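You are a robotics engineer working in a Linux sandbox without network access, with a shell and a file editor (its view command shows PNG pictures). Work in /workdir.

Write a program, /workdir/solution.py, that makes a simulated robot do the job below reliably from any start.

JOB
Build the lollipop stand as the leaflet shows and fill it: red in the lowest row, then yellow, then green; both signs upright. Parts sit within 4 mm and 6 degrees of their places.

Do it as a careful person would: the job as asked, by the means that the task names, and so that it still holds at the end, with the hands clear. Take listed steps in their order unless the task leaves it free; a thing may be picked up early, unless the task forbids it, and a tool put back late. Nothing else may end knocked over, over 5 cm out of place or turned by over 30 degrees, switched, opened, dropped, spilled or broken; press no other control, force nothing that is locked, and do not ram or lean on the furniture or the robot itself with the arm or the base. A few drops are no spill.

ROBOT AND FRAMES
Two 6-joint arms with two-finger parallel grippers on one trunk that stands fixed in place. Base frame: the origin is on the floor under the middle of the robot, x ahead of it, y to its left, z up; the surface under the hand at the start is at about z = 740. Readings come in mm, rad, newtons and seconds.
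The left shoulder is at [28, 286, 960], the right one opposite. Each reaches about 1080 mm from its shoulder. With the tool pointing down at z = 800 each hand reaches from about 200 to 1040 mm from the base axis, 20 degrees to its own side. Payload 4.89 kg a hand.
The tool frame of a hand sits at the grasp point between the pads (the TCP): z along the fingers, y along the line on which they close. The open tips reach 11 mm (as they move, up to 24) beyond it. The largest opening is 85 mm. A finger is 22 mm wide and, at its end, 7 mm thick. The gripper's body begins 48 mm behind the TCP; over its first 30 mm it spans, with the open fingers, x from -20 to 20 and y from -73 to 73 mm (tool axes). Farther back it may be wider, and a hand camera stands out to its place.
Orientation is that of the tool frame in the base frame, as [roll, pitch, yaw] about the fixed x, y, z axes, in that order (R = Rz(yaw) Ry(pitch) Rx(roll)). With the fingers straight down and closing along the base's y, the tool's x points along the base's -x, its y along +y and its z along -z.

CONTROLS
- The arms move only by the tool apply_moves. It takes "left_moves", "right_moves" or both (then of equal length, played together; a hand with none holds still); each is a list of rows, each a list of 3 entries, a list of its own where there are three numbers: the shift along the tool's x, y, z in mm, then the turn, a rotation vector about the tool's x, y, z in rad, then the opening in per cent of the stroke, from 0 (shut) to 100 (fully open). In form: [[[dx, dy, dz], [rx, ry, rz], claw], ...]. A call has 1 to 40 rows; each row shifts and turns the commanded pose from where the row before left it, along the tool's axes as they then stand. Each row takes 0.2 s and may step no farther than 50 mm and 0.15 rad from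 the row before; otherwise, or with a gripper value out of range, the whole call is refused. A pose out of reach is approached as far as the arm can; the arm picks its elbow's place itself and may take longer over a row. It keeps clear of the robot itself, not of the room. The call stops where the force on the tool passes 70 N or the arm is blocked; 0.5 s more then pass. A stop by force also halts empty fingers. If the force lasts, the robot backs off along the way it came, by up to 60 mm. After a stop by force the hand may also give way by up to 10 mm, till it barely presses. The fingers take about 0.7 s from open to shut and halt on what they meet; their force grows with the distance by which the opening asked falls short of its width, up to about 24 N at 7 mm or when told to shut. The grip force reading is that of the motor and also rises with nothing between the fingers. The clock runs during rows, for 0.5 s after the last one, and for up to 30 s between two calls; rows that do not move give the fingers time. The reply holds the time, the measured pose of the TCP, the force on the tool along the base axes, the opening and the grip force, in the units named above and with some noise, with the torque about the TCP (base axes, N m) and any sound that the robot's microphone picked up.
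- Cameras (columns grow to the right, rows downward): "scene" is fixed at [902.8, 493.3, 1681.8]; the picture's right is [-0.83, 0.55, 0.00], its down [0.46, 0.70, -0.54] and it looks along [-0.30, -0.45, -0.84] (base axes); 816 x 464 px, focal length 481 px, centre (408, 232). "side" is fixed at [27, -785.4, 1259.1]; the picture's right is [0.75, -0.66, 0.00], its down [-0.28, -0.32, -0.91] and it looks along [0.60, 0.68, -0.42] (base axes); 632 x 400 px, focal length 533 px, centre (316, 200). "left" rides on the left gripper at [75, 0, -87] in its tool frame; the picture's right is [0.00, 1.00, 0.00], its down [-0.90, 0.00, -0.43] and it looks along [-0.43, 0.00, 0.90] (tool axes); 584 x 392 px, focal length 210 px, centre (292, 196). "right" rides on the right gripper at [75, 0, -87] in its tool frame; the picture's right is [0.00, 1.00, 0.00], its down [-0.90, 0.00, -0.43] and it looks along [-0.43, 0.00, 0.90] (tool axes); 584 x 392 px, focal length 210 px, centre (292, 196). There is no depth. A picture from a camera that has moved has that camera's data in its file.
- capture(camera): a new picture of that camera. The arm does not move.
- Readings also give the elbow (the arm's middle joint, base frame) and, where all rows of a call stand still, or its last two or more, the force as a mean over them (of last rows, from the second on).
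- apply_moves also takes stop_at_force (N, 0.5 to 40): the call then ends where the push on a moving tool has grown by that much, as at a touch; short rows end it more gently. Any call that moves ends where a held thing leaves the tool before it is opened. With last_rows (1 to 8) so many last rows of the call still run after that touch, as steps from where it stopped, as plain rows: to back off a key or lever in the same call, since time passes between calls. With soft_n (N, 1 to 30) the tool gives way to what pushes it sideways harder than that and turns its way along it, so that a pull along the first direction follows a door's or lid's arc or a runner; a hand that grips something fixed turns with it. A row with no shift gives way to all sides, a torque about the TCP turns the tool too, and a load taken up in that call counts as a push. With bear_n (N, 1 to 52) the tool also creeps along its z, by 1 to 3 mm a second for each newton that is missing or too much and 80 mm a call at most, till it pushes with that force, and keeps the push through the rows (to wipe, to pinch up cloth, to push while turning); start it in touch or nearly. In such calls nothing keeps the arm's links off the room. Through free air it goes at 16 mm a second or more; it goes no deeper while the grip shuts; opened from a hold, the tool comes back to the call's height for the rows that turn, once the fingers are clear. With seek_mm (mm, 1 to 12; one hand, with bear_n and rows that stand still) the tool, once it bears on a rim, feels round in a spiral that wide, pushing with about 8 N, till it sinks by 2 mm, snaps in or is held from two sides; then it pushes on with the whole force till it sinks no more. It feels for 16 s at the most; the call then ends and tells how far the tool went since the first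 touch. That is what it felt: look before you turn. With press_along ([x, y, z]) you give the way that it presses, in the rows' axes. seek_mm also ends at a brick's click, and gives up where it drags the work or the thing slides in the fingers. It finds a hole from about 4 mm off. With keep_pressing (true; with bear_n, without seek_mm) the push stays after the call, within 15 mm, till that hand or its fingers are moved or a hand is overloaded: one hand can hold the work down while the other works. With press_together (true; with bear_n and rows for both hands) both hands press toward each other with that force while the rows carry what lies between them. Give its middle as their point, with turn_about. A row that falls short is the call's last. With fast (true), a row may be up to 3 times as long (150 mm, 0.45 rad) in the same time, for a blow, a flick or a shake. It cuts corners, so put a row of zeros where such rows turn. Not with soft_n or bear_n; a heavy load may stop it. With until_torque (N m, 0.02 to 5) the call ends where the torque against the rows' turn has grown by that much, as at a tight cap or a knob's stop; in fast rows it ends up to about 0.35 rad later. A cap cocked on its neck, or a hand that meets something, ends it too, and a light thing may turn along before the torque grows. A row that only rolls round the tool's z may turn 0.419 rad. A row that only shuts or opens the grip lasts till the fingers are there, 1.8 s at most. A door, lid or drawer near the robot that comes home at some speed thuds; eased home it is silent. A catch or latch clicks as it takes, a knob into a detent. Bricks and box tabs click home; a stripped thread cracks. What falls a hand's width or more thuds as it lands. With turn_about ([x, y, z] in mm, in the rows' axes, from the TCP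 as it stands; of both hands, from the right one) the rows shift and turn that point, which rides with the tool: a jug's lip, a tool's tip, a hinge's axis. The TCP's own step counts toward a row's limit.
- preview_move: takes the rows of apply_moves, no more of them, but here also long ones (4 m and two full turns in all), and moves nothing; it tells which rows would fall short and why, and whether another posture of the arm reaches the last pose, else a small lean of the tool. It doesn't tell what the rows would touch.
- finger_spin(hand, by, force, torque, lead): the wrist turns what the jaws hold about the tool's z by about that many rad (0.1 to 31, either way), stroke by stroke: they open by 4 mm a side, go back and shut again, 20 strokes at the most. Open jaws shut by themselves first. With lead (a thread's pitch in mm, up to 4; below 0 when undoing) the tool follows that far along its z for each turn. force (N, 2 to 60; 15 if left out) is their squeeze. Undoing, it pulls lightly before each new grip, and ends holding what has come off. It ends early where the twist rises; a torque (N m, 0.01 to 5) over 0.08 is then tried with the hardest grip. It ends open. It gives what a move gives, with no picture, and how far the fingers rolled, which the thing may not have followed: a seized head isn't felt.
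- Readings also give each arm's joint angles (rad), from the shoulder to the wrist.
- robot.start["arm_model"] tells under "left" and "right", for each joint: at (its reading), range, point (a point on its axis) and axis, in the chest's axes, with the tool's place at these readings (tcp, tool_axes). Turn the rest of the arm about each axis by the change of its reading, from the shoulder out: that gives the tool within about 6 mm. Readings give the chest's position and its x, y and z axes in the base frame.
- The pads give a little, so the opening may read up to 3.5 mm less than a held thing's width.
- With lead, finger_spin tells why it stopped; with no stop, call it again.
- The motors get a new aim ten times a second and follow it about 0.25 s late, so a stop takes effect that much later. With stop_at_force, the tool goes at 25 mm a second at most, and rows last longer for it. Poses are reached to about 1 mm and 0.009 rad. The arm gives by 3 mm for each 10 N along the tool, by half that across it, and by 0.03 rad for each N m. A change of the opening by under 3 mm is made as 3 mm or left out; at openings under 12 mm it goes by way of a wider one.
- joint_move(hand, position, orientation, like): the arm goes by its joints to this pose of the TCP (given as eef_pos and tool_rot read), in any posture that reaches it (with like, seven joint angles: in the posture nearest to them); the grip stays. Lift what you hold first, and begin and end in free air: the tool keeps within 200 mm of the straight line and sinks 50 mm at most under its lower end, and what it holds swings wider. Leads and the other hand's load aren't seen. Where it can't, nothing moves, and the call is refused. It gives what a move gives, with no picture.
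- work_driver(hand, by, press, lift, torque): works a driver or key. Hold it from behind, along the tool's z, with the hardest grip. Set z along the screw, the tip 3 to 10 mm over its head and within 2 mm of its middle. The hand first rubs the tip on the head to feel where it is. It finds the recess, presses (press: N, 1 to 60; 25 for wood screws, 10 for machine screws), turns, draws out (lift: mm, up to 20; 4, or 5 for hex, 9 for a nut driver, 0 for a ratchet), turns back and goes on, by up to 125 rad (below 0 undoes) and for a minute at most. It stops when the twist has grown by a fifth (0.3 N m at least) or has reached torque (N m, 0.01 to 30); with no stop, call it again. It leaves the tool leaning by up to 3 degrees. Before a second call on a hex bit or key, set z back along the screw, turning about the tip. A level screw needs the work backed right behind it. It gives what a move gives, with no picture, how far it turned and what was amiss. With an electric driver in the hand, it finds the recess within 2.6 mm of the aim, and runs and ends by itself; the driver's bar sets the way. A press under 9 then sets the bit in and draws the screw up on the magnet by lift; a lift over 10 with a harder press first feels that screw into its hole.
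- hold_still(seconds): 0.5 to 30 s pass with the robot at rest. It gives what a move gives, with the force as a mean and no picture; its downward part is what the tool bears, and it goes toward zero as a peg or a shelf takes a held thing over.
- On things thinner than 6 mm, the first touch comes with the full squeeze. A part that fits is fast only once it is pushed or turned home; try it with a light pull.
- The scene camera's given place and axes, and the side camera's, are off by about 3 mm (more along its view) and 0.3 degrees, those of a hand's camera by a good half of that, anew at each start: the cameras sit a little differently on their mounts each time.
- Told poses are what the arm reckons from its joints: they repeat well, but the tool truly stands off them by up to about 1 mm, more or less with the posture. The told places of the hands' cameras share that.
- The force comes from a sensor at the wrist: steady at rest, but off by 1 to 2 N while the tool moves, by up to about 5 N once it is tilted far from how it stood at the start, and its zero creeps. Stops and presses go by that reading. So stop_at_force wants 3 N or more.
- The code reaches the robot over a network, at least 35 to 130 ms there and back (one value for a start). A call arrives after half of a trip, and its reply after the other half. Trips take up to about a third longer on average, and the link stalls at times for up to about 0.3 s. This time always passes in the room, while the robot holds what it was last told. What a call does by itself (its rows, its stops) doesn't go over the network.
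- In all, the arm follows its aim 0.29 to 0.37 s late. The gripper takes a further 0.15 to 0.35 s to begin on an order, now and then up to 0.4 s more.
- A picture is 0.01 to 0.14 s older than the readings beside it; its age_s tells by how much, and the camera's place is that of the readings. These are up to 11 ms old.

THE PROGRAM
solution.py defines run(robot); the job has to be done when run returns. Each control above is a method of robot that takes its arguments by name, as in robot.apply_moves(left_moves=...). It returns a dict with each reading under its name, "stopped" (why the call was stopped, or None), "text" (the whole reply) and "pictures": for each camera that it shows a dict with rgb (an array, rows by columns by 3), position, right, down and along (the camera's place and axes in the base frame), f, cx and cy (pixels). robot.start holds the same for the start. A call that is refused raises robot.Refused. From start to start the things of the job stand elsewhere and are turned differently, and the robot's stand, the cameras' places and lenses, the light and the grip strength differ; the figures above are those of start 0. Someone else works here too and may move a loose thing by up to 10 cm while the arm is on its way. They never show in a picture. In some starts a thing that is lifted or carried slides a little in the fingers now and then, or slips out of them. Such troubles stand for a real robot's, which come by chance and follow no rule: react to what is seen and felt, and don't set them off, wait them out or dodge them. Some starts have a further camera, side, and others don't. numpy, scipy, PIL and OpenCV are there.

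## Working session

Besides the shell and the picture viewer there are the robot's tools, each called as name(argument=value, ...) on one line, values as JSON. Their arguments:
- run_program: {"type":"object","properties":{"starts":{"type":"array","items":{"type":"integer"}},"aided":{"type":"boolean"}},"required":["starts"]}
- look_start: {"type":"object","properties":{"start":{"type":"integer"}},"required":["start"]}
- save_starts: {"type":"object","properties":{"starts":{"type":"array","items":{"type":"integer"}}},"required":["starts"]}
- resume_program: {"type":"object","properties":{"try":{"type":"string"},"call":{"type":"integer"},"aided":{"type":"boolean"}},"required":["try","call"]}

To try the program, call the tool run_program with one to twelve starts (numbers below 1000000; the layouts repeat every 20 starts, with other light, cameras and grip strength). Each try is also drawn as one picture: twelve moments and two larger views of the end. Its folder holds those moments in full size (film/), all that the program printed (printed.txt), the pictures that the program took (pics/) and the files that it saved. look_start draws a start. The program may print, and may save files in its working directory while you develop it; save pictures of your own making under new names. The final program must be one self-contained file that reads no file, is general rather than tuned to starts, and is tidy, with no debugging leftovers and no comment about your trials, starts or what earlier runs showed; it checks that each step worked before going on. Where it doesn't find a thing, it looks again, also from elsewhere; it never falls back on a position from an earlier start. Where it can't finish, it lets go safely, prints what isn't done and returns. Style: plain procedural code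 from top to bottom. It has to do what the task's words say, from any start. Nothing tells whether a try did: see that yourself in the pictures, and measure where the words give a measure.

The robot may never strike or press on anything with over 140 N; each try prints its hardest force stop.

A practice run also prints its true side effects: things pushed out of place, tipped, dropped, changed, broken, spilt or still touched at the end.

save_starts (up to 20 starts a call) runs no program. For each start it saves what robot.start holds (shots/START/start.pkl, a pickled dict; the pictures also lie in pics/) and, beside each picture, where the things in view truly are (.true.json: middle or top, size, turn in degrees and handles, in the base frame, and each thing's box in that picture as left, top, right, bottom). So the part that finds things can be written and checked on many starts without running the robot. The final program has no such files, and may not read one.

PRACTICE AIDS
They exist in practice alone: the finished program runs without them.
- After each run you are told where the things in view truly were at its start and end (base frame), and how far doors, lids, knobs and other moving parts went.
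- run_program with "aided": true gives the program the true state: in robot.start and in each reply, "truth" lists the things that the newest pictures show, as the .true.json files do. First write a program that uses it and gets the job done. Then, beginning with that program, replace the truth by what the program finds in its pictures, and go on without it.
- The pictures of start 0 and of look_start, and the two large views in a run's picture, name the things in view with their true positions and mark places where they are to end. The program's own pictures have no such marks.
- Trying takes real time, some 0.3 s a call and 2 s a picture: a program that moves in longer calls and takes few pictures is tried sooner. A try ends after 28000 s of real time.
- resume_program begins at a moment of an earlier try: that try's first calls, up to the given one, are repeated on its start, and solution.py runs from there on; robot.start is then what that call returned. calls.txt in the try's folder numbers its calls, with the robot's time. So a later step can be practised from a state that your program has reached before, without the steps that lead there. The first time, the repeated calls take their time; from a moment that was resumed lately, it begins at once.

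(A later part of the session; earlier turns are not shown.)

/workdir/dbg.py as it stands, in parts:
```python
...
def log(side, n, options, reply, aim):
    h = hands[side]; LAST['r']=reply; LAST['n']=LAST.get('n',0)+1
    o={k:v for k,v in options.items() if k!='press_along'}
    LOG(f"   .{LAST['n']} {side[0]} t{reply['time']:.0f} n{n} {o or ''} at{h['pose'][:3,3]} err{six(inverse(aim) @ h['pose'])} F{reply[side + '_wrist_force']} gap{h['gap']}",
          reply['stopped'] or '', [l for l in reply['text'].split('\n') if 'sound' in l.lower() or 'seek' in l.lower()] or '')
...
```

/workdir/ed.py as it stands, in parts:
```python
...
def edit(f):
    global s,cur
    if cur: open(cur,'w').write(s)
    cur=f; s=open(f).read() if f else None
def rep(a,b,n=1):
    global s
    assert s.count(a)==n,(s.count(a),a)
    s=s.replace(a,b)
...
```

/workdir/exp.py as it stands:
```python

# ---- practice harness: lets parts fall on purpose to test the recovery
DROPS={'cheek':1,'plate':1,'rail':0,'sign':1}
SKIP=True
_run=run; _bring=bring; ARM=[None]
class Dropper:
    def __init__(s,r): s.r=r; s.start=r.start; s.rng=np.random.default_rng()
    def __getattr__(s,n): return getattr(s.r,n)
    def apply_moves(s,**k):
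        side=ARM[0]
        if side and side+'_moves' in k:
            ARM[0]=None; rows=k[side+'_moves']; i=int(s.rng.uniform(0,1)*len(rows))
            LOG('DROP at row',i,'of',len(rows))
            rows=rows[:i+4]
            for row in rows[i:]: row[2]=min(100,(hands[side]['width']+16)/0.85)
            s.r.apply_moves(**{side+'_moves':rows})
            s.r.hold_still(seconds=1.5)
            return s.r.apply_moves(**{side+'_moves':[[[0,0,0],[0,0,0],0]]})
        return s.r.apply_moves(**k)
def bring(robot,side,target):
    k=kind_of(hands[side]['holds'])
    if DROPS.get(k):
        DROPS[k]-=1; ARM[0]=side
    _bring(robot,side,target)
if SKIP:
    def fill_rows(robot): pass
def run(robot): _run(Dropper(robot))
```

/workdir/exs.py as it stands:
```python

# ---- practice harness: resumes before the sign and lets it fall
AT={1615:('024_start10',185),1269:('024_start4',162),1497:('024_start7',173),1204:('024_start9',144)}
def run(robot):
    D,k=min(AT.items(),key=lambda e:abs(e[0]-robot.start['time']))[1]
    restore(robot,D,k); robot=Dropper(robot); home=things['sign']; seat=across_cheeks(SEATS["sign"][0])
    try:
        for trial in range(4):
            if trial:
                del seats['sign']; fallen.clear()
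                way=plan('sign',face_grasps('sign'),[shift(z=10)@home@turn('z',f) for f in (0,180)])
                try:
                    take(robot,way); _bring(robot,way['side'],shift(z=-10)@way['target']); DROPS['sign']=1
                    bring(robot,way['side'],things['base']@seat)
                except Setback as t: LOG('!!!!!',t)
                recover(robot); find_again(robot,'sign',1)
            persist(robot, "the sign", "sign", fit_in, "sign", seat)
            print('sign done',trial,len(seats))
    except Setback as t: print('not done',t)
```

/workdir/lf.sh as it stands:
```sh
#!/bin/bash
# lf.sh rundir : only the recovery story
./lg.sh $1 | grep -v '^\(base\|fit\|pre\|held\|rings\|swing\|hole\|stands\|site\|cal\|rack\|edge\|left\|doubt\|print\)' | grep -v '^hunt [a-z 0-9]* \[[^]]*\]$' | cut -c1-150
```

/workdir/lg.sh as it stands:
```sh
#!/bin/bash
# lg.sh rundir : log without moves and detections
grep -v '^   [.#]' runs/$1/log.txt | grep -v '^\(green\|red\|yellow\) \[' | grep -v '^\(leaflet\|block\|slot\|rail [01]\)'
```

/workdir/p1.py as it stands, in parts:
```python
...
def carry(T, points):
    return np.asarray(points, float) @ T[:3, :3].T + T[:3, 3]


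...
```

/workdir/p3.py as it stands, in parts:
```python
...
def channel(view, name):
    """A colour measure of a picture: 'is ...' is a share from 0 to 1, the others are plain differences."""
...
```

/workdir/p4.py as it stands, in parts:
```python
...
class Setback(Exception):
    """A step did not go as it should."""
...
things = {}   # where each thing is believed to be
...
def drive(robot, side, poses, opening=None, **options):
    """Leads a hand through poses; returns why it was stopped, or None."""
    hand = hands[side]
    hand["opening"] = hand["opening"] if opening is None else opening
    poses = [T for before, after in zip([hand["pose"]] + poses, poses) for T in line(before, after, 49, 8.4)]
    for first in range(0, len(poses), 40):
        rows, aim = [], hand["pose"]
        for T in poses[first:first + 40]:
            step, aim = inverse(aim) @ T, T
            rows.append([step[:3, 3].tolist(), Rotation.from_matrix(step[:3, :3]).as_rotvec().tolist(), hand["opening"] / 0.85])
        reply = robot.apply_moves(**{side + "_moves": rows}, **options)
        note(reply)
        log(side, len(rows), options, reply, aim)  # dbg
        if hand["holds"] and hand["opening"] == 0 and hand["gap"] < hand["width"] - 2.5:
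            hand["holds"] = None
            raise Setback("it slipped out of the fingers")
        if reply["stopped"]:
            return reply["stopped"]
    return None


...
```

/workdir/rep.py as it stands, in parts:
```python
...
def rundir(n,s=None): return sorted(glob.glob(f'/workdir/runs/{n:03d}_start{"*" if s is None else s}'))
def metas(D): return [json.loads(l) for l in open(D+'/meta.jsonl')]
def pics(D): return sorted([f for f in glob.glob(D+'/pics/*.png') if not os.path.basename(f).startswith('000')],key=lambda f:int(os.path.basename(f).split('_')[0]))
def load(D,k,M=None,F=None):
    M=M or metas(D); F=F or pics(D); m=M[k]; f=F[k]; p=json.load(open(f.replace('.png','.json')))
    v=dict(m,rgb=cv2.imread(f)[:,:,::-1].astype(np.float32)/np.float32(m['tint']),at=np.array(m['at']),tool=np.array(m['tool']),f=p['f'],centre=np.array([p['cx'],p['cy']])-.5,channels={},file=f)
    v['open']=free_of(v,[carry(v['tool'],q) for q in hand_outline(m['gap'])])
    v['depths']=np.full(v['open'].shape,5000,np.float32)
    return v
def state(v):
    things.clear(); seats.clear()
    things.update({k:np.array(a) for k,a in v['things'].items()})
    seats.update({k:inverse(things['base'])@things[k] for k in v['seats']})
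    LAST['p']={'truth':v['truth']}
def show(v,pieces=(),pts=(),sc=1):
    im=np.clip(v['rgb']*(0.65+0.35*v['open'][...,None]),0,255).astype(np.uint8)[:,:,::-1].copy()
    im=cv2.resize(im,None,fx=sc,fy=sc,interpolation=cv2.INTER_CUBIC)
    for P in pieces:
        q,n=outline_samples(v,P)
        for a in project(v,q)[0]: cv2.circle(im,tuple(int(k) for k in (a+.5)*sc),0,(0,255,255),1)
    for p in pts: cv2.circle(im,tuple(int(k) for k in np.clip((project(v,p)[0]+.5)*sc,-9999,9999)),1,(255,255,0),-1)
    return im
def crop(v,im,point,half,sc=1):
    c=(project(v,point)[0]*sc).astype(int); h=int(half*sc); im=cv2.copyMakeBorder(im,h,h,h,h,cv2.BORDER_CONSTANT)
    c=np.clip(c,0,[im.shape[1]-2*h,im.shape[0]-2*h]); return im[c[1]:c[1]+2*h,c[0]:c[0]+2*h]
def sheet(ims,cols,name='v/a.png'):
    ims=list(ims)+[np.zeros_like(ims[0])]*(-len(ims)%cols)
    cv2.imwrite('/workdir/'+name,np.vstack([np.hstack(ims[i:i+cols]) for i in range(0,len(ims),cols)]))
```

```bash
cd /workdir; ./lf.sh 027_start9; tail -12 runs/027_start9/log.txt | cut -c1-170
```

```text
===== the sign
way left sign 5.0 [ -0.  -0.  62.   0. 180.   0.] 20 [712.7 382.7 746.1]
DROP at row 11 of 12
!!!!! the sign it slipped out of the fingers
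hunt sign 993 [669.1  78.6 887.3  -0.7   0.4  89.7] [-0.01, -0.0, 1.0] truth[-0.1 -0.1 -2.8]t3
way left sign 4.9 [ -0.  -0.  62.   0. 180.   0.] 20 [671.3  78.3 884. ]
sits [-0.1  0.1 -0.1  0.1  0.  -0. ]
way left sign 5.0 [  0.   0.  62. 180.   0.   0.] 20 [671.2  84.3 875.9]
DROP at row 5 of 12
!!!!! it slipped out of the fingers
hunt sign 1644 [770.3 225.1 752.9  66.8 -57.8 -67.5] [-0.01, 0.99, 0.14] truth[ 0.2 -3.2 -2.8]t80
===== the sign
drag sign left 85 9 8 [875.  365.7 755.5  66.2 -53.8 -69.1]
hunt sign 2360 [811.4 244.5 750.4 -59.2 -75.6  76. ] [0.06, -1.0, 0.06] truth[ 2.   1.1 -0.6]t85
drag sign left 85 8 7 [875.  390.7 752.4 -57.6 -73.   78.4]
hunt sign 2342 [871.5 334.7 745.4 -70.5 -66.2  65.2] [0.02, -1.0, 0.0] truth[ 1.6  3.6 -1.7]t90
drag sign left 85 18 17 [ 650.   615.7  742.6    0.1 -126.5  127.9]
hunt sign 3531 [650.9 578.6 743.1  21.8 115.6 115.9] [0.0, 1.0, 0.0] truth[ 0.  -1.2  0.1]t90
drag sign left 85 18 17 [350.  365.7 742.   91.    0.   -0. ]
hunt sign 3729 [349.5 343.7 742.6  20.7 116.2 117.3] [0.01, 1.0, 0.01] truth[ 0.6 -1.   0.4]t90
drag sign left 85 18 17 [350.   -9.3 742.3  90.3  -7.9  -7.9]
hunt sign 4446 [342.2 -54.  743.3  11.8 121.6 121.8] [0.0, 1.0, 0.0] truth[ 1.1 -1.4  0.1]t90
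drag sign right 85 18 17 [ 375.  -409.3  742.3   91.    -8.    -7.7]
hunt sign 3360 [ 382.6 -360.4  744.   -10.2 -122.4  121.5] [0.01, -1.0, -0.01] truth[ 1.7  1.7 -0.9]t90
drag sign right 85 6 5 [ 400.  -509.3  741.8    0.1  125.7 -128.8]
hunt sign 2521 [ 399.  -461.   741.6   88.9   -1.1    0.5] [0.02, 1.0, 0.02] truth[-0.6 -0.5 -0.4]t90
way right sign -4.0 [  0.   0.  94. 180.   0.   0.] 20 [ 399.6 -460.   741.1]
peer 3 0.98 [-0. -0.  2. -0. -0.  0.] [-0.1  1.9  2.5 -0.  -0.6  0. ] truth[-0.1 -1.6 -2.1]t0
sits [-0.   0.2  0.3  0.1 -0.  -0. ]
way left sign 5.0 [ -0.  -0.  62.   0. 180.   0.] 20 [671.7  84.1 876.3]
DROP at row 6 of 12
!!!!! it slipped out of the fingers
hunt sign 1032 [696.6 244.5 756.4  -0.7   4.   79. ] [-0.06, 0.03, 1.0] truth[0.8 1.8 1.2]t0
===== the sign
way left sign 4.4 [  3.6   0.   61.5 178.5   0.  -23.5] 20 [696.3 247.6 757.2]
sits [ 0.4  0.7 -0.2  0.3  0.   0.1]
way left sign 5.0 [  0.   0.  62. 180.   0.   0.] 20 [670.9  84.9 875.8]
DROP at row 1 of 12
!!!!! it slipped out of the fingers
   .1059 l t2228 n6 {'stop_at_force': 8} at[671.3  85.1 937.6] err[ 0.2  0.1  0.2  0.3 -0.2  0.1] F[1.4, 0.3, -2.5] gap20.1  
   .1060 l t2230 n1  at[671.5  85.1 937.6] err[-0.   0.2 -0.  -0.1  0.1  0.1] F[2.3, 0.2, -2.0] gap4.1  
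   .1061 l t2232 n9  at[ 671.1   85.9 1005.3] err[ 0.8 -0.4  0.3 -0.  -0.1 -0.1] F[2.0, 0.2, -2.7] gap4.1  
   .1062 l t2236 n12  at[713.5 384.1 876.4] err[-1.  -1.8 -0.6 -0.1  0.  -0.3] F[1.2, 0.5, -2.7] gap4.1  
   .1063 l t2236 n1  at[716.3 384.8 875.3] err[ 0.4  0.7  0.5 -0.1 -0.   0.2] F[1.3, 0.2, -2.9] gap4.1  
DROP at row 1 of 12
   .1064 l t2242 n12  at[ 710.4  342.2 1040.6] err[257.3  39.7 -34.8   0.1   0.1  13.1] F[1.7, 0.3, -2.7] gap0.0  
!!!!! it slipped out of the fingers
   .1065 l t2243 n1  at[ 710.4  342.2 1040.7] err[ 0.  -0.  -0.1  0.   0.   0. ] F[1.7, 0.1, -2.4] gap13.9  
   .1066 l t2245 n6  at[ 710.3  341.8 1110.9] err[-0.3 -0.1 -0.2  0.   0.   0. ] F[1.1, -0.1, -2.7] gap13.9  
   .1067 l t2249 n19  at[ 530.2  305.2 1058.9] err[-0.5  0.2  1.   0.2  0.1 -0.1] F[1.2, 0.1, -2.4] gap85.3  
   #1068 picture 143 survey<find_again
```

View /workdir/runs/027_start9/film.png

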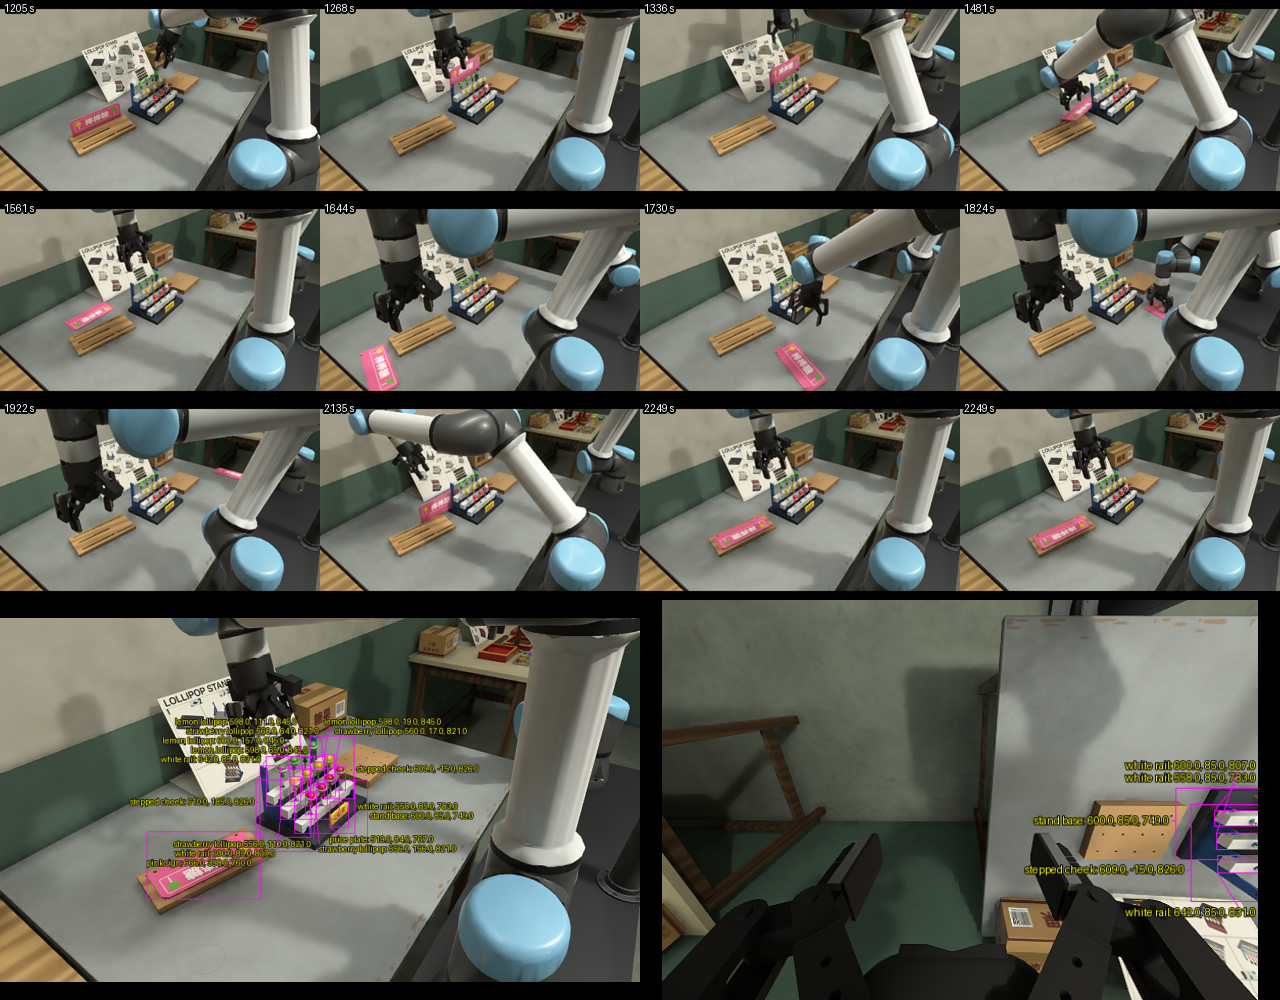

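```bash
cd /workdir && cat > e1.py <<'EOF'
exec(open('ed.py').read())
edit('p4.py')
rep('''            hand["holds"] = None
            raise Setback("it slipped''','''            things[hand["holds"]], hand["holds"] = hand["taken_from"], None
            raise Setback("it slipped''')
edit(None)
EOF
python e1.py; ./build.sh p1.py p2.py p3.py dbg.py p4.py p5.py exp.py res.py exs.py
```

```text
(no output)
```

resume_program(try="024_start7", call=757, aided=true)

```text
start 7: the program ran to its end; ended at 4699 s after 1524 calls; force stops 0; side effects: stand sign was dropped, not set down; picture: runs/028_start7/film.png
truly, at the start (base frame, mm): stand base middle [483.0, -86.0, 749.0], turned 155.0 degrees; stepped cheek middle [814.0, 255.0, 826.0], turned -98.0 degrees; stepped cheek middle [768.0, 262.0, 826.0], turned -98.0 degrees; price plate middle [750.0, 138.0, 767.0], turned -98.0 degrees; pink sign middle [851.0, 210.0, 793.0], turned -98.0 degrees; white rail middle [428.0, 194.0, 752.0], turned 109.0 degrees; strawberry lollipop middle [737.0, -86.0, 748.0], turned 155.0 degrees; strawberry lollipop middle [557.0, -492.0, 748.0], turned 154.0 degrees; strawberry lollipop middle [631.0, -541.0, 748.0], turned 78.0 degrees; strawberry lollipop middle [652.0, -489.0, 748.0], turned 101.0 degrees; white rail middle [569.0, 239.0, 752.0], turned -84.0 degrees; lemon lollipop middle [758.0, -313.0, 748.0], turned 155.0 degrees; lemon lollipop middle [799.0, -99.0, 748.0], turned -86.0 degrees; lemon lollipop middle [559.0, -355.0, 748.0], turned 173.0 degrees; lemon lollipop middle [429.0, -367.0, 748.0], turned -139.0 degrees; white rail middle [678.0, 271.0, 752.0], turned -87.0 degrees
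truly, at the end (base frame, mm): stand base middle [483.0, -86.0, 749.0], turned 155.0 degrees; stepped cheek middle [570.0, -135.0, 826.0], turned -114.0 degrees; stepped cheek middle [388.0, -52.0, 826.0], turned -115.0 degrees; price plate middle [516.0, -12.0, 767.0], turned -25.0 degrees; pink sign middle [454.0, -150.0, 923.0], turned -25.0 degrees; white rail middle [500.0, -46.0, 783.0], turned -25.0 degrees; strawberry lollipop middle [476.0, -37.0, 821.0], turned 51.0 degrees; strawberry lollipop middle [561.0, -75.0, 821.0], turned -25.0 degrees; strawberry lollipop middle [438.0, -20.0, 821.0], turned 6.0 degrees; strawberry lollipop middle [520.0, -52.0, 821.0], turned -9.0 degrees; white rail middle [483.0, -84.0, 807.0], turned 156.0 degrees; lemon lollipop middle [419.0, -53.0, 845.0], turned -10.0 degrees; lemon lollipop middle [461.0, -72.0, 845.0], turned -10.0 degrees; lemon lollipop middle [503.0, -91.0, 845.0], turned -10.0 degrees; lemon lollipop middle [544.0, -110.0, 845.0], turned -39.0 degrees; white rail middle [466.0, -122.0, 831.0], turned 155.0 degrees
the sign: it slipped out of the fingers
sign done 0 19
sign done 1 19
the sign: no grasp is free
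sign done 2 19
sign done 3 19
```

resume_program(try="024_start4", call=656, aided=true)

```text
start 4: the program ran to its end; ended at 2517 s after 597 calls; force stops 0; side effects: none; picture: runs/029_start4/film.png
truly, at the start (base frame, mm): stand base middle [750.0, 35.0, 749.0], turned -90.0 degrees; stepped cheek middle [919.0, 401.0, 826.0], turned -75.0 degrees; stepped cheek middle [875.0, 389.0, 826.0], turned -75.0 degrees; price plate middle [907.0, 268.0, 767.0], turned -75.0 degrees; pink sign middle [972.0, 373.0, 793.0], turned -75.0 degrees; white rail middle [525.0, 297.0, 752.0], turned -59.0 degrees; strawberry lollipop middle [600.0, -18.0, 748.0], turned -88.0 degrees; strawberry lollipop middle [596.0, -257.0, 748.0], turned -5.0 degrees; strawberry lollipop middle [860.0, -203.0, 748.0], turned 32.0 degrees; strawberry lollipop middle [690.0, -133.0, 748.0], turned -44.0 degrees; white rail middle [727.0, 297.0, 752.0], turned -86.0 degrees; lemon lollipop middle [858.0, -436.0, 748.0], turned -87.0 degrees; lemon lollipop middle [922.0, -94.0, 748.0], turned -135.0 degrees; lemon lollipop middle [508.0, -94.0, 748.0], turned 153.0 degrees; lemon lollipop middle [932.0, -198.0, 748.0], turned 42.0 degrees; white rail middle [792.0, 373.0, 752.0], turned 96.0 degrees
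truly, at the end (base frame, mm): stand base middle [750.0, 35.0, 749.0], turned -90.0 degrees; stepped cheek middle [758.0, 136.0, 826.0], turned 0.0 degrees; stepped cheek middle [759.0, -65.0, 826.0], turned 0.0 degrees; price plate middle [669.0, 36.0, 767.0], turned -89.0 degrees; pink sign middle [820.0, 36.0, 924.0], turned 90.0 degrees; white rail middle [706.0, 35.0, 784.0], turned -90.0 degrees; strawberry lollipop middle [704.0, -36.0, 821.0], turned 75.0 degrees; strawberry lollipop middle [704.0, 10.0, 821.0], turned 105.0 degrees; strawberry lollipop middle [704.0, 61.0, 821.0], turned 105.0 degrees; strawberry lollipop middle [704.0, 106.0, 821.0], turned 45.0 degrees; white rail middle [790.0, 36.0, 832.0], turned -90.0 degrees; lemon lollipop middle [746.0, 10.0, 845.0], turned 75.0 degrees; lemon lollipop middle [746.0, 102.0, 845.0], turned 105.0 degrees; lemon lollipop middle [746.0, -36.0, 845.0], turned 75.0 degrees; lemon lollipop middle [746.0, 56.0, 845.0], turned 75.0 degrees; white rail middle [749.0, 36.0, 808.0], turned 90.0 degrees
the sign: it slipped out of the fingers
sign done 0 19
sign done 1 19
sign done 2 19
the sign: it is not where it should be
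the sign: it is not where it should be
sign done 3 19
```

```bash
cd /workdir; ./lf.sh 028_start7; echo; ./lf.sh 029_start4
```

```text
===== the sign
way left sign 5.0 [  0.   0.  62. 180.   0.   0.] 20 [851.7 209.6 747. ]
DROP at row 2 of 20
!!!!! the sign it slipped out of the fingers
hunt sign 2657 [758.8 223.8 759.9  72.9  63.   62.2] [-0.01, 1.0, -0.0] truth[-0.6  0.1 -1.6]t90
drag sign left 85 7 6 [675.  315.3 760.9  65.6 -75.8 -75. ]
hunt sign 3208 [689.2 286.5 742.7  60.1  51.5  69.3] [0.0, 0.96, 0.29] truth[ 0.3 -1.2 -0.6]t106
drag sign left 85 4 3 [675.  340.3 755.7  77.1 -89.5 -64.9]
hunt sign 3168 [681.8 292.9 740.7  60.6  52.2  69.7] [0.01, 0.96, 0.27] truth[ 1.4 -0.4 -1.4]t104
drag sign left 85 4 3 [675.  340.3 753.9  75.7 -88.  -66.1]
hunt sign 3223 [672.2 301.6 742.   62.1  53.1  69.3] [0.01, 0.97, 0.25] truth[ 1.  -1.7 -0.3]t102
drag sign left 85 4 3 [675.  315.3 752.6  75.1 -87.1 -66.6]
hunt sign 3192 [666.7 306.7 742.1  63.4  54.4  68.8] [0.01, 0.98, 0.22] truth[ 0.8 -1.4 -0.1]t101
drag sign left 85 4 3 [675.  315.3 751.7  74.2 -85.9 -67.7]
hunt sign 3166 [667.1 307.4 742.9  64.   54.7  68. ] [0.01, 0.98, 0.2] truth[ 0.4 -1.5 -0.5]t101
drag sign left 85 4 3 [675.  315.3 752.1  74.  -85.7 -67.9]
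hunt sign 3183 [666.7 306.1 742.8  64.3  54.9  68.6] [0.02, 0.98, 0.2] truth[ 1.4 -1.4 -0.2]t101
drag sign left 85 4 3 [650.  290.3 751.3  74.4 -86.  -67.6]
hunt sign 3083 [754.5 289.9 746.  -73.7 -65.6  62.4] [0.01, -1.0, -0.04] truth[2.9 2.3 0.8]t90
drag sign left 85 18 17 [ 750.  -109.7  742.6  -52.1  -90.1   91.2]
hunt sign 4285 [ 704.3 -123.2  740.5  -77.7   49.3  -51.3] [0.0, -1.0, 0.04] truth[-0.2  0.2 -0.2]t90
drag sign right 85 18 17 [ 800.  -509.7  741.4  -70.6  -70.4   68.6]
hunt sign 2509 [ 847.  -508.9  744.5  -69.3  -71.7   68.8] [0.01, -1.0, -0.03] truth[ 2.9  1.2 -0.5]t90
drag sign right 85 15 14 [ 525.  -659.7  741.5    0.1  125.6 -128.9]
hunt sign 3310 [ 532.8 -688.4  743.8   24.5  113.8  112.9] [-0.01, 1.0, -0.01] truth[-0.1 -1.6  0.4]t90
way right sign -7.0 [ 45.9   0.   95.  180.    0.    0. ] 20 [ 573.5 -601.3  741.5]
peer 3 0.96 [-0. -0.  4. -0.  0.  0.] [-1.4 -0.1  2.1  0.   0.2  0. ] truth[ 0.4 -0.4 -1.8]t1
sits [ 0.7  0.3 -0.1  0.2  0.1 -0.1]
way left sign 4.5 [ -0.  -0.  62.   0. 180.   0.] 20 [ 454.2 -149.9  875.9]
DROP at row 4 of 20
!!!!! it slipped out of the fingers
hunt sign 2894 [824.8 190.6 761.3 -75.5 -58.4  57.4] [0.01, -1.0, -0.0] truth[1.9 1.2 0.5]t90
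===== the sign
drag sign left 85 7 6 [650.  290.3 760.7 -75.4 -57.4  58.1]
hunt sign 3215 [673.8 277.  743.2  63.2  53.   67.1] [0.0, 0.97, 0.23] truth[-0.1 -1.  -0.5]t103
drag sign left 85 5 4 [650.  290.3 753.6  74.2 -88.1 -68.1]
hunt sign 3117 [647.7 290.1 739.6  69.5  62.2  66.6] [0.01, 1.0, 0.06] truth[ 0.8 -0.5 -1. ]t90
drag sign left 85 18 17 [ 750.  -109.7  742.8   81.8  -47.2  -46.4]
hunt sign 4311 [792.6 -83.7 743.5  80.2 -51.5 -49.2] [0.01, 1.0, -0.02] truth[ 0.1 -0.4 -0.3]t90
drag sign right 85 18 17 [ 800.  -509.7  741.4   67.9  -68.   -70.1]
hunt sign 2465 [ 749.7 -507.5  742.3  -69.    67.   -70.2] [0.02, -1.0, 0.03] truth[-0.9  1.7  0.8]t90
drag sign right 85 15 14 [ 525.  -659.7  741.3    0.2  129.2 -125.1]
hunt sign 3249 [ 527.1 -698.6  742.7   12.   120.9  120.9] [-0.01, 1.0, 0.0] truth[-0.2 -0.8  0.2]t90
way right sign -7.0 [ 45.9   0.   95.  180.    0.    0. ] 20 [ 546.8 -604.5  740.6]
peer 3 0.98 [ 0. -0.  4. -0. -0.  0.] [-0.9  0.   2.3  0.   0.2  0. ] truth[ 0.2 -0.3 -1. ]t0
sits [ 0.9  0.5  0.2  0.3  0.  -0.1]
way left sign 4.5 [ -0.  -0.  62.   0. 180.   0.] 20 [ 454.5 -149.5  876.2]
DROP at row 3 of 20
!!!!! it slipped out of the fingers
hunt sign 2692 [851.4 208.7 761.3 -71.5 -62.8  62.9] [0.02, -1.0, 0.02] truth[1.3 2.3 0.5]t90
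===== the sign
drag sign left 85 7 6 [675.  315.3 760.9 -72.7 -62.4  63.3]
hunt sign 3192 [685.2 289.2 743.2  61.2  52.4  69.2] [0.01, 0.96, 0.26] truth[ 0.6 -1.8 -0.1]t105
drag sign left 85 4 3 [675.  340.3 754.8  76.5 -88.9 -65.5]
hunt sign 3168 [685.4 288.5 743.4  61.6  52.5  70.1] [0.02, 0.97, 0.26] truth[ 0.9 -1.7 -0.4]t105
drag sign left 85 4 3 [675.  315.3 754.4  76.9 -89.2 -65.1]
hunt sign 3213 [686.3 289.6 742.   60.6  51.9  69.4] [0.01, 0.96, 0.28] truth[ 0.1 -0.9 -0.7]t105
drag sign left 85 4 3 [675.  315.3 754.8  76.5 -88.8 -65.5]
hunt sign 3181 [680.6 293.4 742.3  61.6  52.7  68.9] [0.01, 0.97, 0.26] truth[ 1.4 -1.3 -0.6]t104
drag sign left 85 4 3 [675.  315.3 754.   75.8 -88.  -66.1]
hunt sign 3243 [771.  280.2 766.1 -83.4 -73.9  55.3] [0.02, -0.97, -0.26] truth[2.1 0.8 1.1]t104
drag sign left 85 5 4 [650.  315.3 753.7 -83.3 -71.8  57.1]
hunt sign 3190 [680.3 294.9 743.1  62.4  53.5  68.8] [0.01, 0.97, 0.24] truth[ 0.6 -1.2 -1.3]t104
drag sign left 85 4 3 [675.  315.3 753.7  75.7 -87.9 -66.2]
hunt sign 3185 [668.6 306.9 744.   64.2  55.8  67.9] [0.0, 0.98, 0.19] truth[ 0.4 -0.9 -1. ]t102
drag sign left 85 4 3 [675.  315.3 751.9  74.4 -86.2 -67.5]
hunt sign 3152 [668.5 306.9 743.7  64.4  55.1  67.9] [0.01, 0.98, 0.2] truth[ 0.9 -0.9 -0.9]t102
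drag sign left 85 4 3 [675.  315.3 752.1  74.3 -86.1 -67.6]
hunt sign 3192 [668.3 305.9 741.7  63.1  53.9  69.2] [0.02, 0.97, 0.23] truth[ 1.6 -0.4 -0.5]t102
drag sign left 85 4 3 [675.  315.3 751.9  74.4 -86.2 -67.6]
hunt sign 3158 [668.1 306.7 743.   63.3  54.4  68. ] [0.0, 0.98, 0.22] truth[ 1.2 -1.2 -0.4]t102
drag sign left 85 4 3 [675.  315.3 752.5  74.  -85.7 -67.9]
hunt sign 3151 [668.1 307.6 743.2  64.   55.   68.1] [0.01, 0.98, 0.2] truth[ 0.  -0.8 -0.3]t102
drag sign left 85 4 3 [675.  315.3 752.2  74.1 -85.9 -67.9]
hunt sign 3173 [668.4 307.7 741.8  63.4  54.   68.2] [0.01, 0.98, 0.22] truth[ 0.3 -0.2 -0.3]t102
!!!!! the sign no grasp is free
hunt sign 3165 [668.6 307.4 742.   63.3  54.   68.2] [0.01, 0.98, 0.22] truth[ 0.5 -0.4 -0.6]t102
drag sign left 85 4 3 [675.  315.3 751.6  74.5 -86.3 -67.5]
hunt sign 3179 [668.1 307.5 744.5  65.2  55.7  67.6] [0.01, 0.98, 0.18] truth[ 0.3 -1.  -0.5]t102
drag sign left 85 4 3 [675.  315.3 751.5  74.5 -86.4 -67.5]
hunt sign 3076 [660.2 307.7 741.2  71.2  60.9  64.1] [0.0, 1.0, 0.05] truth[ 0.5 -1.4 -0.2]t90
drag sign left 85 18 17 [ 750.  -109.7  743.6   86.7  -49.8  -44.9]
hunt sign 4241 [ 709.7 -123.5  742.7  -79.3   48.9  -50.3] [0.01, -1.0, 0.01] truth[ 0.3  1.4 -0.5]t90
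drag sign right 85 18 17 [ 800.  -509.7  740.8  -70.8  -70.6   68.5]
hunt sign 2492 [ 752.2 -509.8  742.3   67.4   69.4   71.5] [0.0, 1.0, 0.03] truth[ 1.3 -1.7  0.3]t90
drag sign right 85 15 14 [ 525.  -659.7  741.7   91.5   -0.1    0.2]
hunt sign 3328 [ 576.2 -602.6  742.6  -24.8 -113.2  113.9] [0.0, -1.0, 0.01] truth[ 1.9  0.9 -1. ]t90
way right sign -7.0 [-45.9   0.   95.  180.    0.    0. ] 20 [ 576.1 -600.6  741.8]
peer 3 0.96 [-0. -0.  4. -0.  0.  0.] [-0.1  0.5  3.1  0.  -0.6 -0. ] truth[-0.4 -0.7 -2. ]t0
sits [0.6 0.7 0.1 0.3 0.  0.1]
way left sign 4.5 [ -0.  -0.  62.   0. 180.   0.] 20 [ 454.7 -149.3  876.1]
DROP at row 11 of 20
!!!!! it slipped out of the fingers
hunt sign 4284 [616.  -24.2 758.9 -96.4  11.7  -7.9] [-0.03, -0.99, -0.12] truth[-0.2  1.9  1.3]t82
===== the sign
drag sign left 85 6 5 [ 550.   115.3  752.1  -10.9 -112.1  126.7]
hunt sign 3981 [569.2  24.1 743.2  15.3 119.5 119.8] [0.0, 1.0, 0.0] truth[ 1.2 -1.3  0.6]t90
drag sign right 85 18 17 [ 800.  -284.7  742.7   69.6  -69.7  -68.9]
hunt sign 2950 [ 754.4 -283.6  741.1   65.1   71.3   73.4] [-0.01, 1.0, 0.04] truth[ 0.7 -0.9  0.3]t90
drag sign right 85 18 17 [ 675.  -609.7  741.2   82.4  -47.7  -46. ]
hunt sign 2515 [ 717.3 -588.9  744.8  -53.9  -91.4   89.2] [-0.0, -1.0, -0.03] truth[ 3.   1.6 -0.7]t90
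way right sign -11.2 [-85.4   0.   91.7 169.1  -0.   61.6] 20 [ 717.9 -586.   741.6]
peer 3 0.97 [ 0. -0.  4.  0. -0. -0.] [-1.1 -0.3  1.7  0.   0.1 -0. ] truth[ 0.6 -0.5 -1.8]t0
sits [ 0.6  0.7 -0.2  0.2  0.   0. ]

===== the sign
way left sign 4.4 [  3.6   0.   61.5 178.5   0.  -23.5] 20 [973.7 374.1 743.8]
DROP at row 10 of 15
!!!!! the sign it slipped out of the fingers
hunt sign 2459 [850.  115.3 751.1 -64.3  68.1 -68.1] [-0.06, -1.0, 0.06] truth[1.6 2.  1.5]t90
drag sign right 0 18 17 [ 897.4 -283.2  751.7  -66.3   70.4  -65.5]
hunt sign 2780 [ 842.7 -263.9  742.2  -67.7   66.5  -69.6] [-0.0, -1.0, 0.05] truth[0.1 2.5 2.7]t90
drag sign right 85 18 17 [ 647.5 -533.2  742.5  -10.5  121.4 -122.5]
hunt sign 3869 [ 662.  -580.8  744.3   15.3 -120.7 -118.5] [0.0, 1.0, -0.02] truth[-0.8 -1.4 -0.4]t90
way right sign -10.8 [-107.    0.   95.  180.    0.    0.] 20 [ 638.3 -488.1  742.2]
peer 3 0.99 [-0. -0.  2.  0. -0.  0.] [ 1.3  0.6  1.5 -0.  -0.2  0. ] truth[-1.6 -0.4 -1.4]t0
sits [-0.6  0.1 -0.2  0.8 -0.1  0. ]
way left sign 4.4 [  3.6   0.   61.5 178.5   0.  -23.5] 20 [819.8  35.3 875.8]
DROP at row 13 of 14
hunt sign 1897 [817.5  24.5 887.4   1.7   0.9  90.4] [0.01, 0.03, 1.0] truth[-0.1 -2.2 -3.8]t0
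===== the sign
way left sign 5.0 [  0.   0.  62. 180.   0.   0.] 20 [820.3  24.3 884.3]
sits [-0.5  0.5  0.9  0.1 -0.1  0.3]
way left sign 4.4 [  3.6   0.   61.5 178.5   0.  -23.5] 20 [819.9  35.  876.9]
DROP at row 5 of 14
!!!!! it slipped out of the fingers
hunt sign 1711 [802.5 201.8 762.3  62.2  91.8  76.1] [-0.04, 0.99, -0.16] truth[-1.6 -1.3  4.1]t77
===== the sign
drag sign left 85 7 6 [747.3 316.8 752.7  67.9 -44.7 -56. ]
hunt sign 3384 [747.9 261.6 743.6 -79.4  50.1 -50.9] [0.01, -1.0, 0.0] truth[ 1.6  1.8 -0.7]t90
drag sign left 85 18 17 [ 497.5   91.8  742.2    0.2  128.3 -126.2]
hunt sign 4513 [499.2  46.6 743.4   2.6 125.9 126.3] [0.0, 1.0, 0.0] truth[ 0.1 -1.6 -1. ]t90
drag sign left 85 18 17 [ 497.5 -308.2  742.6   90.9   -0.     0. ]
hunt sign 4832 [ 498.8 -353.7  743.6    0.6 -127.5 -127. ] [-0.0, 1.0, -0.0] truth[-0.4 -1.4 -0.8]t90
drag sign right 85 12 11 [ 497.5 -558.2  742.2   91.1    0.    -0. ]
hunt sign 4355 [ 497.7 -601.9  744.5   -0.1 -128.7 -125.7] [0.0, 1.0, -0.02] truth[-0.3 -1.4 -0.6]t90
way right sign -8.8 [-76.4   0.   95.  180.    0.    0. ] 20 [ 497.4 -506.7  742.1]
peer 3 0.98 [-4.4  0.  -3.9  0.   3.  -0. ] [-4.5  0.5 -5.  -0.   3.4 -0. ] truth[-0.9 -0.1 -1. ]t4
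sits [-0.8  0.4 -0.2  0.7 -0.1  0. ]
way left sign 4.4 [  3.6   0.   61.5 178.5   0.  -23.5] 20 [819.2  34.9 875.8]
DROP at row 11 of 14
!!!!! it slipped out of the fingers
hunt sign 259 [823.6 150.4 906.5  45.3 -82.7  83.5] [0.91, -0.4, 0.11] truth[-40.1  13.   44.3]t54
===== the sign
!!!!! the sign it is not where it should be
hunt sign 369 [781.8  49.4 979.3 -58.2 -68.2 -93.3] [0.94, 0.27, 0.22] truth[-108.2   -0.1  -60.7]t54
!!!!! the sign it is not where it should be
hunt sign 257 [798.8  25.9 909.  -89.2  93.2  23. ] [-0.73, -0.31, -0.61] truth[ 7.1  2.4 -1.1]t54
way left sign -6.9 [  81.2   -0.    94.2   -0.  -160.    -0. ] 20 [828.1  91.2 847.5]
peer 3 1.0 [  0.   0. -12.   0.  -0.   0.] [-10.9   0.5 -12.8  -0.   -1.9  -0. ] truth[-1.  -0.1  0.2]t2
sits [ 0.1  0.5  0.6  0.3 -0.1  0.2]
```

```bash
cd /workdir && grep -n 'sound\|^DROP\|^left' runs/028_start7/log.txt | cut -c1-260 | sed 's/err\[[^]]*\]//' ; echo; grep -n 'sound\|^DROP' runs/029_start4/log.txt runs/027_start9/log.txt runs/025*/log.txt | cut -c1-260| sed 's/err\[[^]]*\]//' | head -40; tail -3 runs/028_start7/printed.txt
```

```text
28:DROP at row 2 of 20
512:left (0, 0) 1.3 [-0.2 -0.6]
535:DROP at row 4 of 20
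817:left (0, 0) 1.1 [-0.  -0.4]
839:DROP at row 3 of 20
1642:left (0, 0) 1.7 [0.3 0.2]
1664:DROP at row 11 of 20
1871:left (0, 0) 21.7 [ 0.5 -0.6]
1873:left (more) 1.1 [ 1.6 -0.9]

runs/029_start4/log.txt:21:DROP at row 10 of 15
runs/029_start4/log.txt:199:DROP at row 13 of 14
runs/029_start4/log.txt:288:DROP at row 5 of 14
runs/029_start4/log.txt:558:DROP at row 11 of 14
runs/027_start9/log.txt:24:DROP at row 11 of 12
runs/027_start9/log.txt:113:DROP at row 5 of 12
runs/027_start9/log.txt:488:DROP at row 6 of 12
runs/027_start9/log.txt:581:DROP at row 1 of 12
runs/025_start11/log.txt:103:DROP at row 4 of 14
runs/025_start11/log.txt:284:DROP at row 5 of 11
runs/025_start11/log.txt:539:DROP at row 12 of 13
runs/025_start12/log.txt:88:DROP at row 9 of 12
runs/025_start12/log.txt:253:DROP at row 10 of 15
runs/025_start12/log.txt:578:DROP at row 7 of 18
runs/025_start13/log.txt:107:DROP at row 10 of 14
runs/025_start15/log.txt:92:DROP at row 20 of 40
runs/025_start15/log.txt:363:DROP at row 5 of 11
runs/025_start15/log.txt:1038:DROP at row 7 of 13
the sign: no grasp is free
sign done 2 19
sign done 3 19
```

View /workdir/runs/028_start7/film.png

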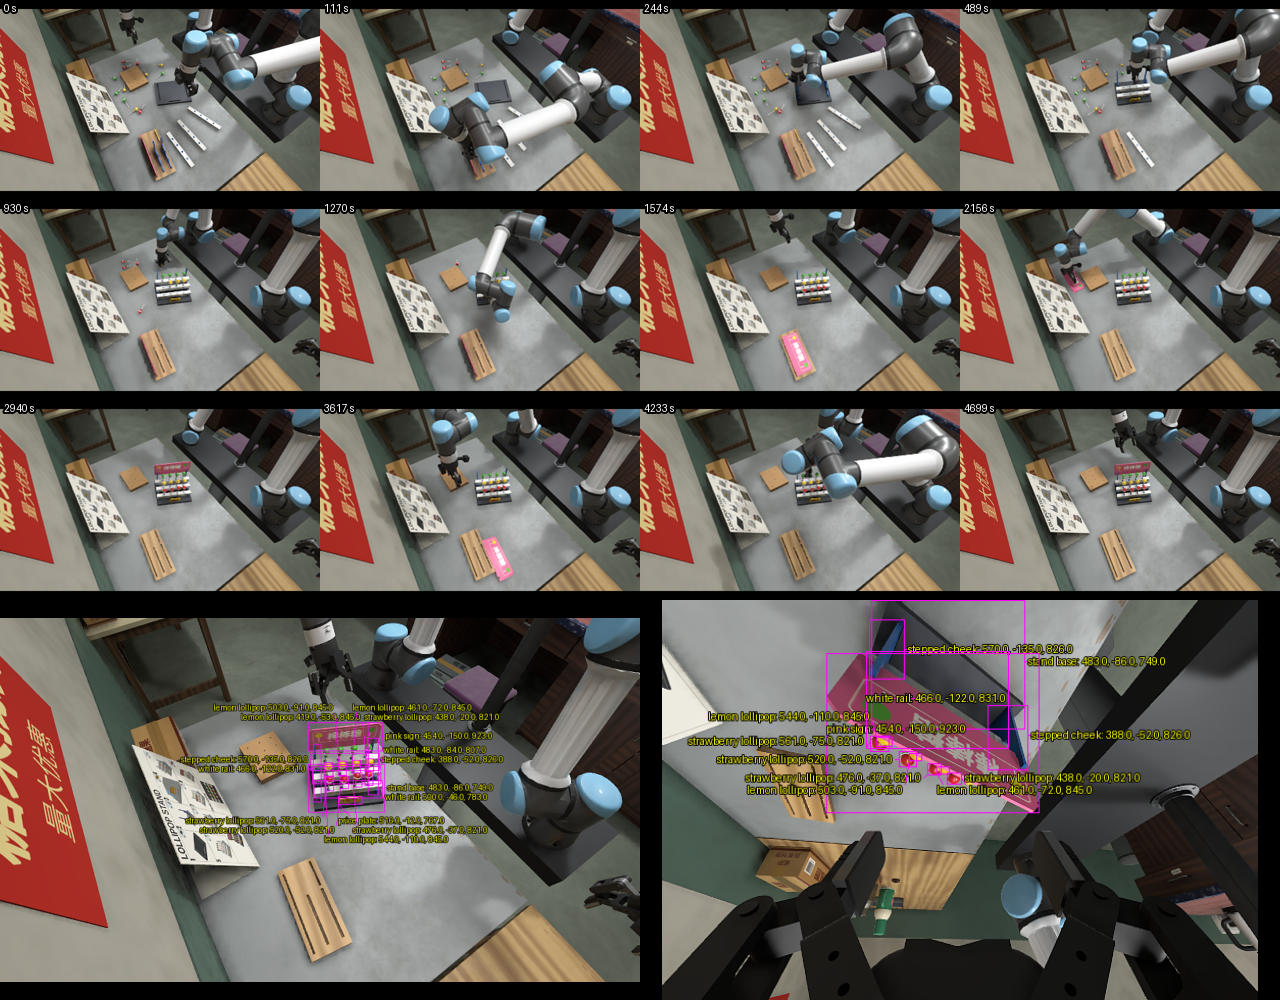

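```bash
cd /workdir && cat > t8.py <<'EOF'
exec(open('rep.py').read())
D=rundir(29)[0]; M=metas(D); F=pics(D); F=F[len(F)-len(M):]
L=open(D+'/log.txt').read().split('\n'); i=[k for k,l in enumerate(L) if l.startswith('DROP')][-1]
ks=[int(l.split()[2]) for l in L[i:] if ' picture ' in l and 'find_fallen' in l][:4]
print(ks,[l for l in L[i:] if l.startswith(('hunt','fit'))][:8])
ims=[];ims2=[]
for k in ks:
    v=load(D,k,M,F); state(v); p=carry(things['base'],(40,0,130))
    ims.append(crop(v,show(v),p,150))
    ims2.append(crop(v,cv2.cvtColor((channel(v,'sign')*255).astype(np.uint8),cv2.COLOR_GRAY2BGR),p,150))
sheet(ims+ims2,4)
print([t for t in v['truth'] if 'sign' in t['name']])
EOF
python t8.py
```

```text
[129, 130, 143, 144] ['hunt sign 295 [ 820.9  139.8 1020.   105.5   69.3  -69.4]', 'hunt sign 259 [823.6 150.4 906.5  45.3 -82.7  83.5] [0.91, -0.4, 0.11] truth[-40.1  13.   44.3]t54', 'fit sign 0.75 [837.4 137.7 888.3  34.2 -77.2  83.8] truth[-30.8  15.8  32.6]t54', 'fit sign 0.06 [838.3  43.9 918.3 -98.2  59.7  38.7] truth[ 19.5  40.2 -22.1]t54', 'hunt sign 301 [ 802.   145.4 1022.7   62.1 -100.7   54.4]', 'hunt sign 369 [781.8  49.4 979.3 -58.2 -68.2 -93.3] [0.94, 0.27, 0.22] truth[-108.2   -0.1  -60.7]t54', 'fit sign 0.25 [779.3  29.9 968.8 -38.1 -51.6 -98.9] truth[-97.6   3.5 -79.5]t54', 'fit sign 0.18 [779.4 149.4 998.7  74.5  51.4 -56.1] truth[134.1 -12.5  37.2]t54']
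[{'name': 'pink sign', 'centre': [813.0, 55.0, 875.0], 'yaw': 99.0, 'tilt': 54}]
```

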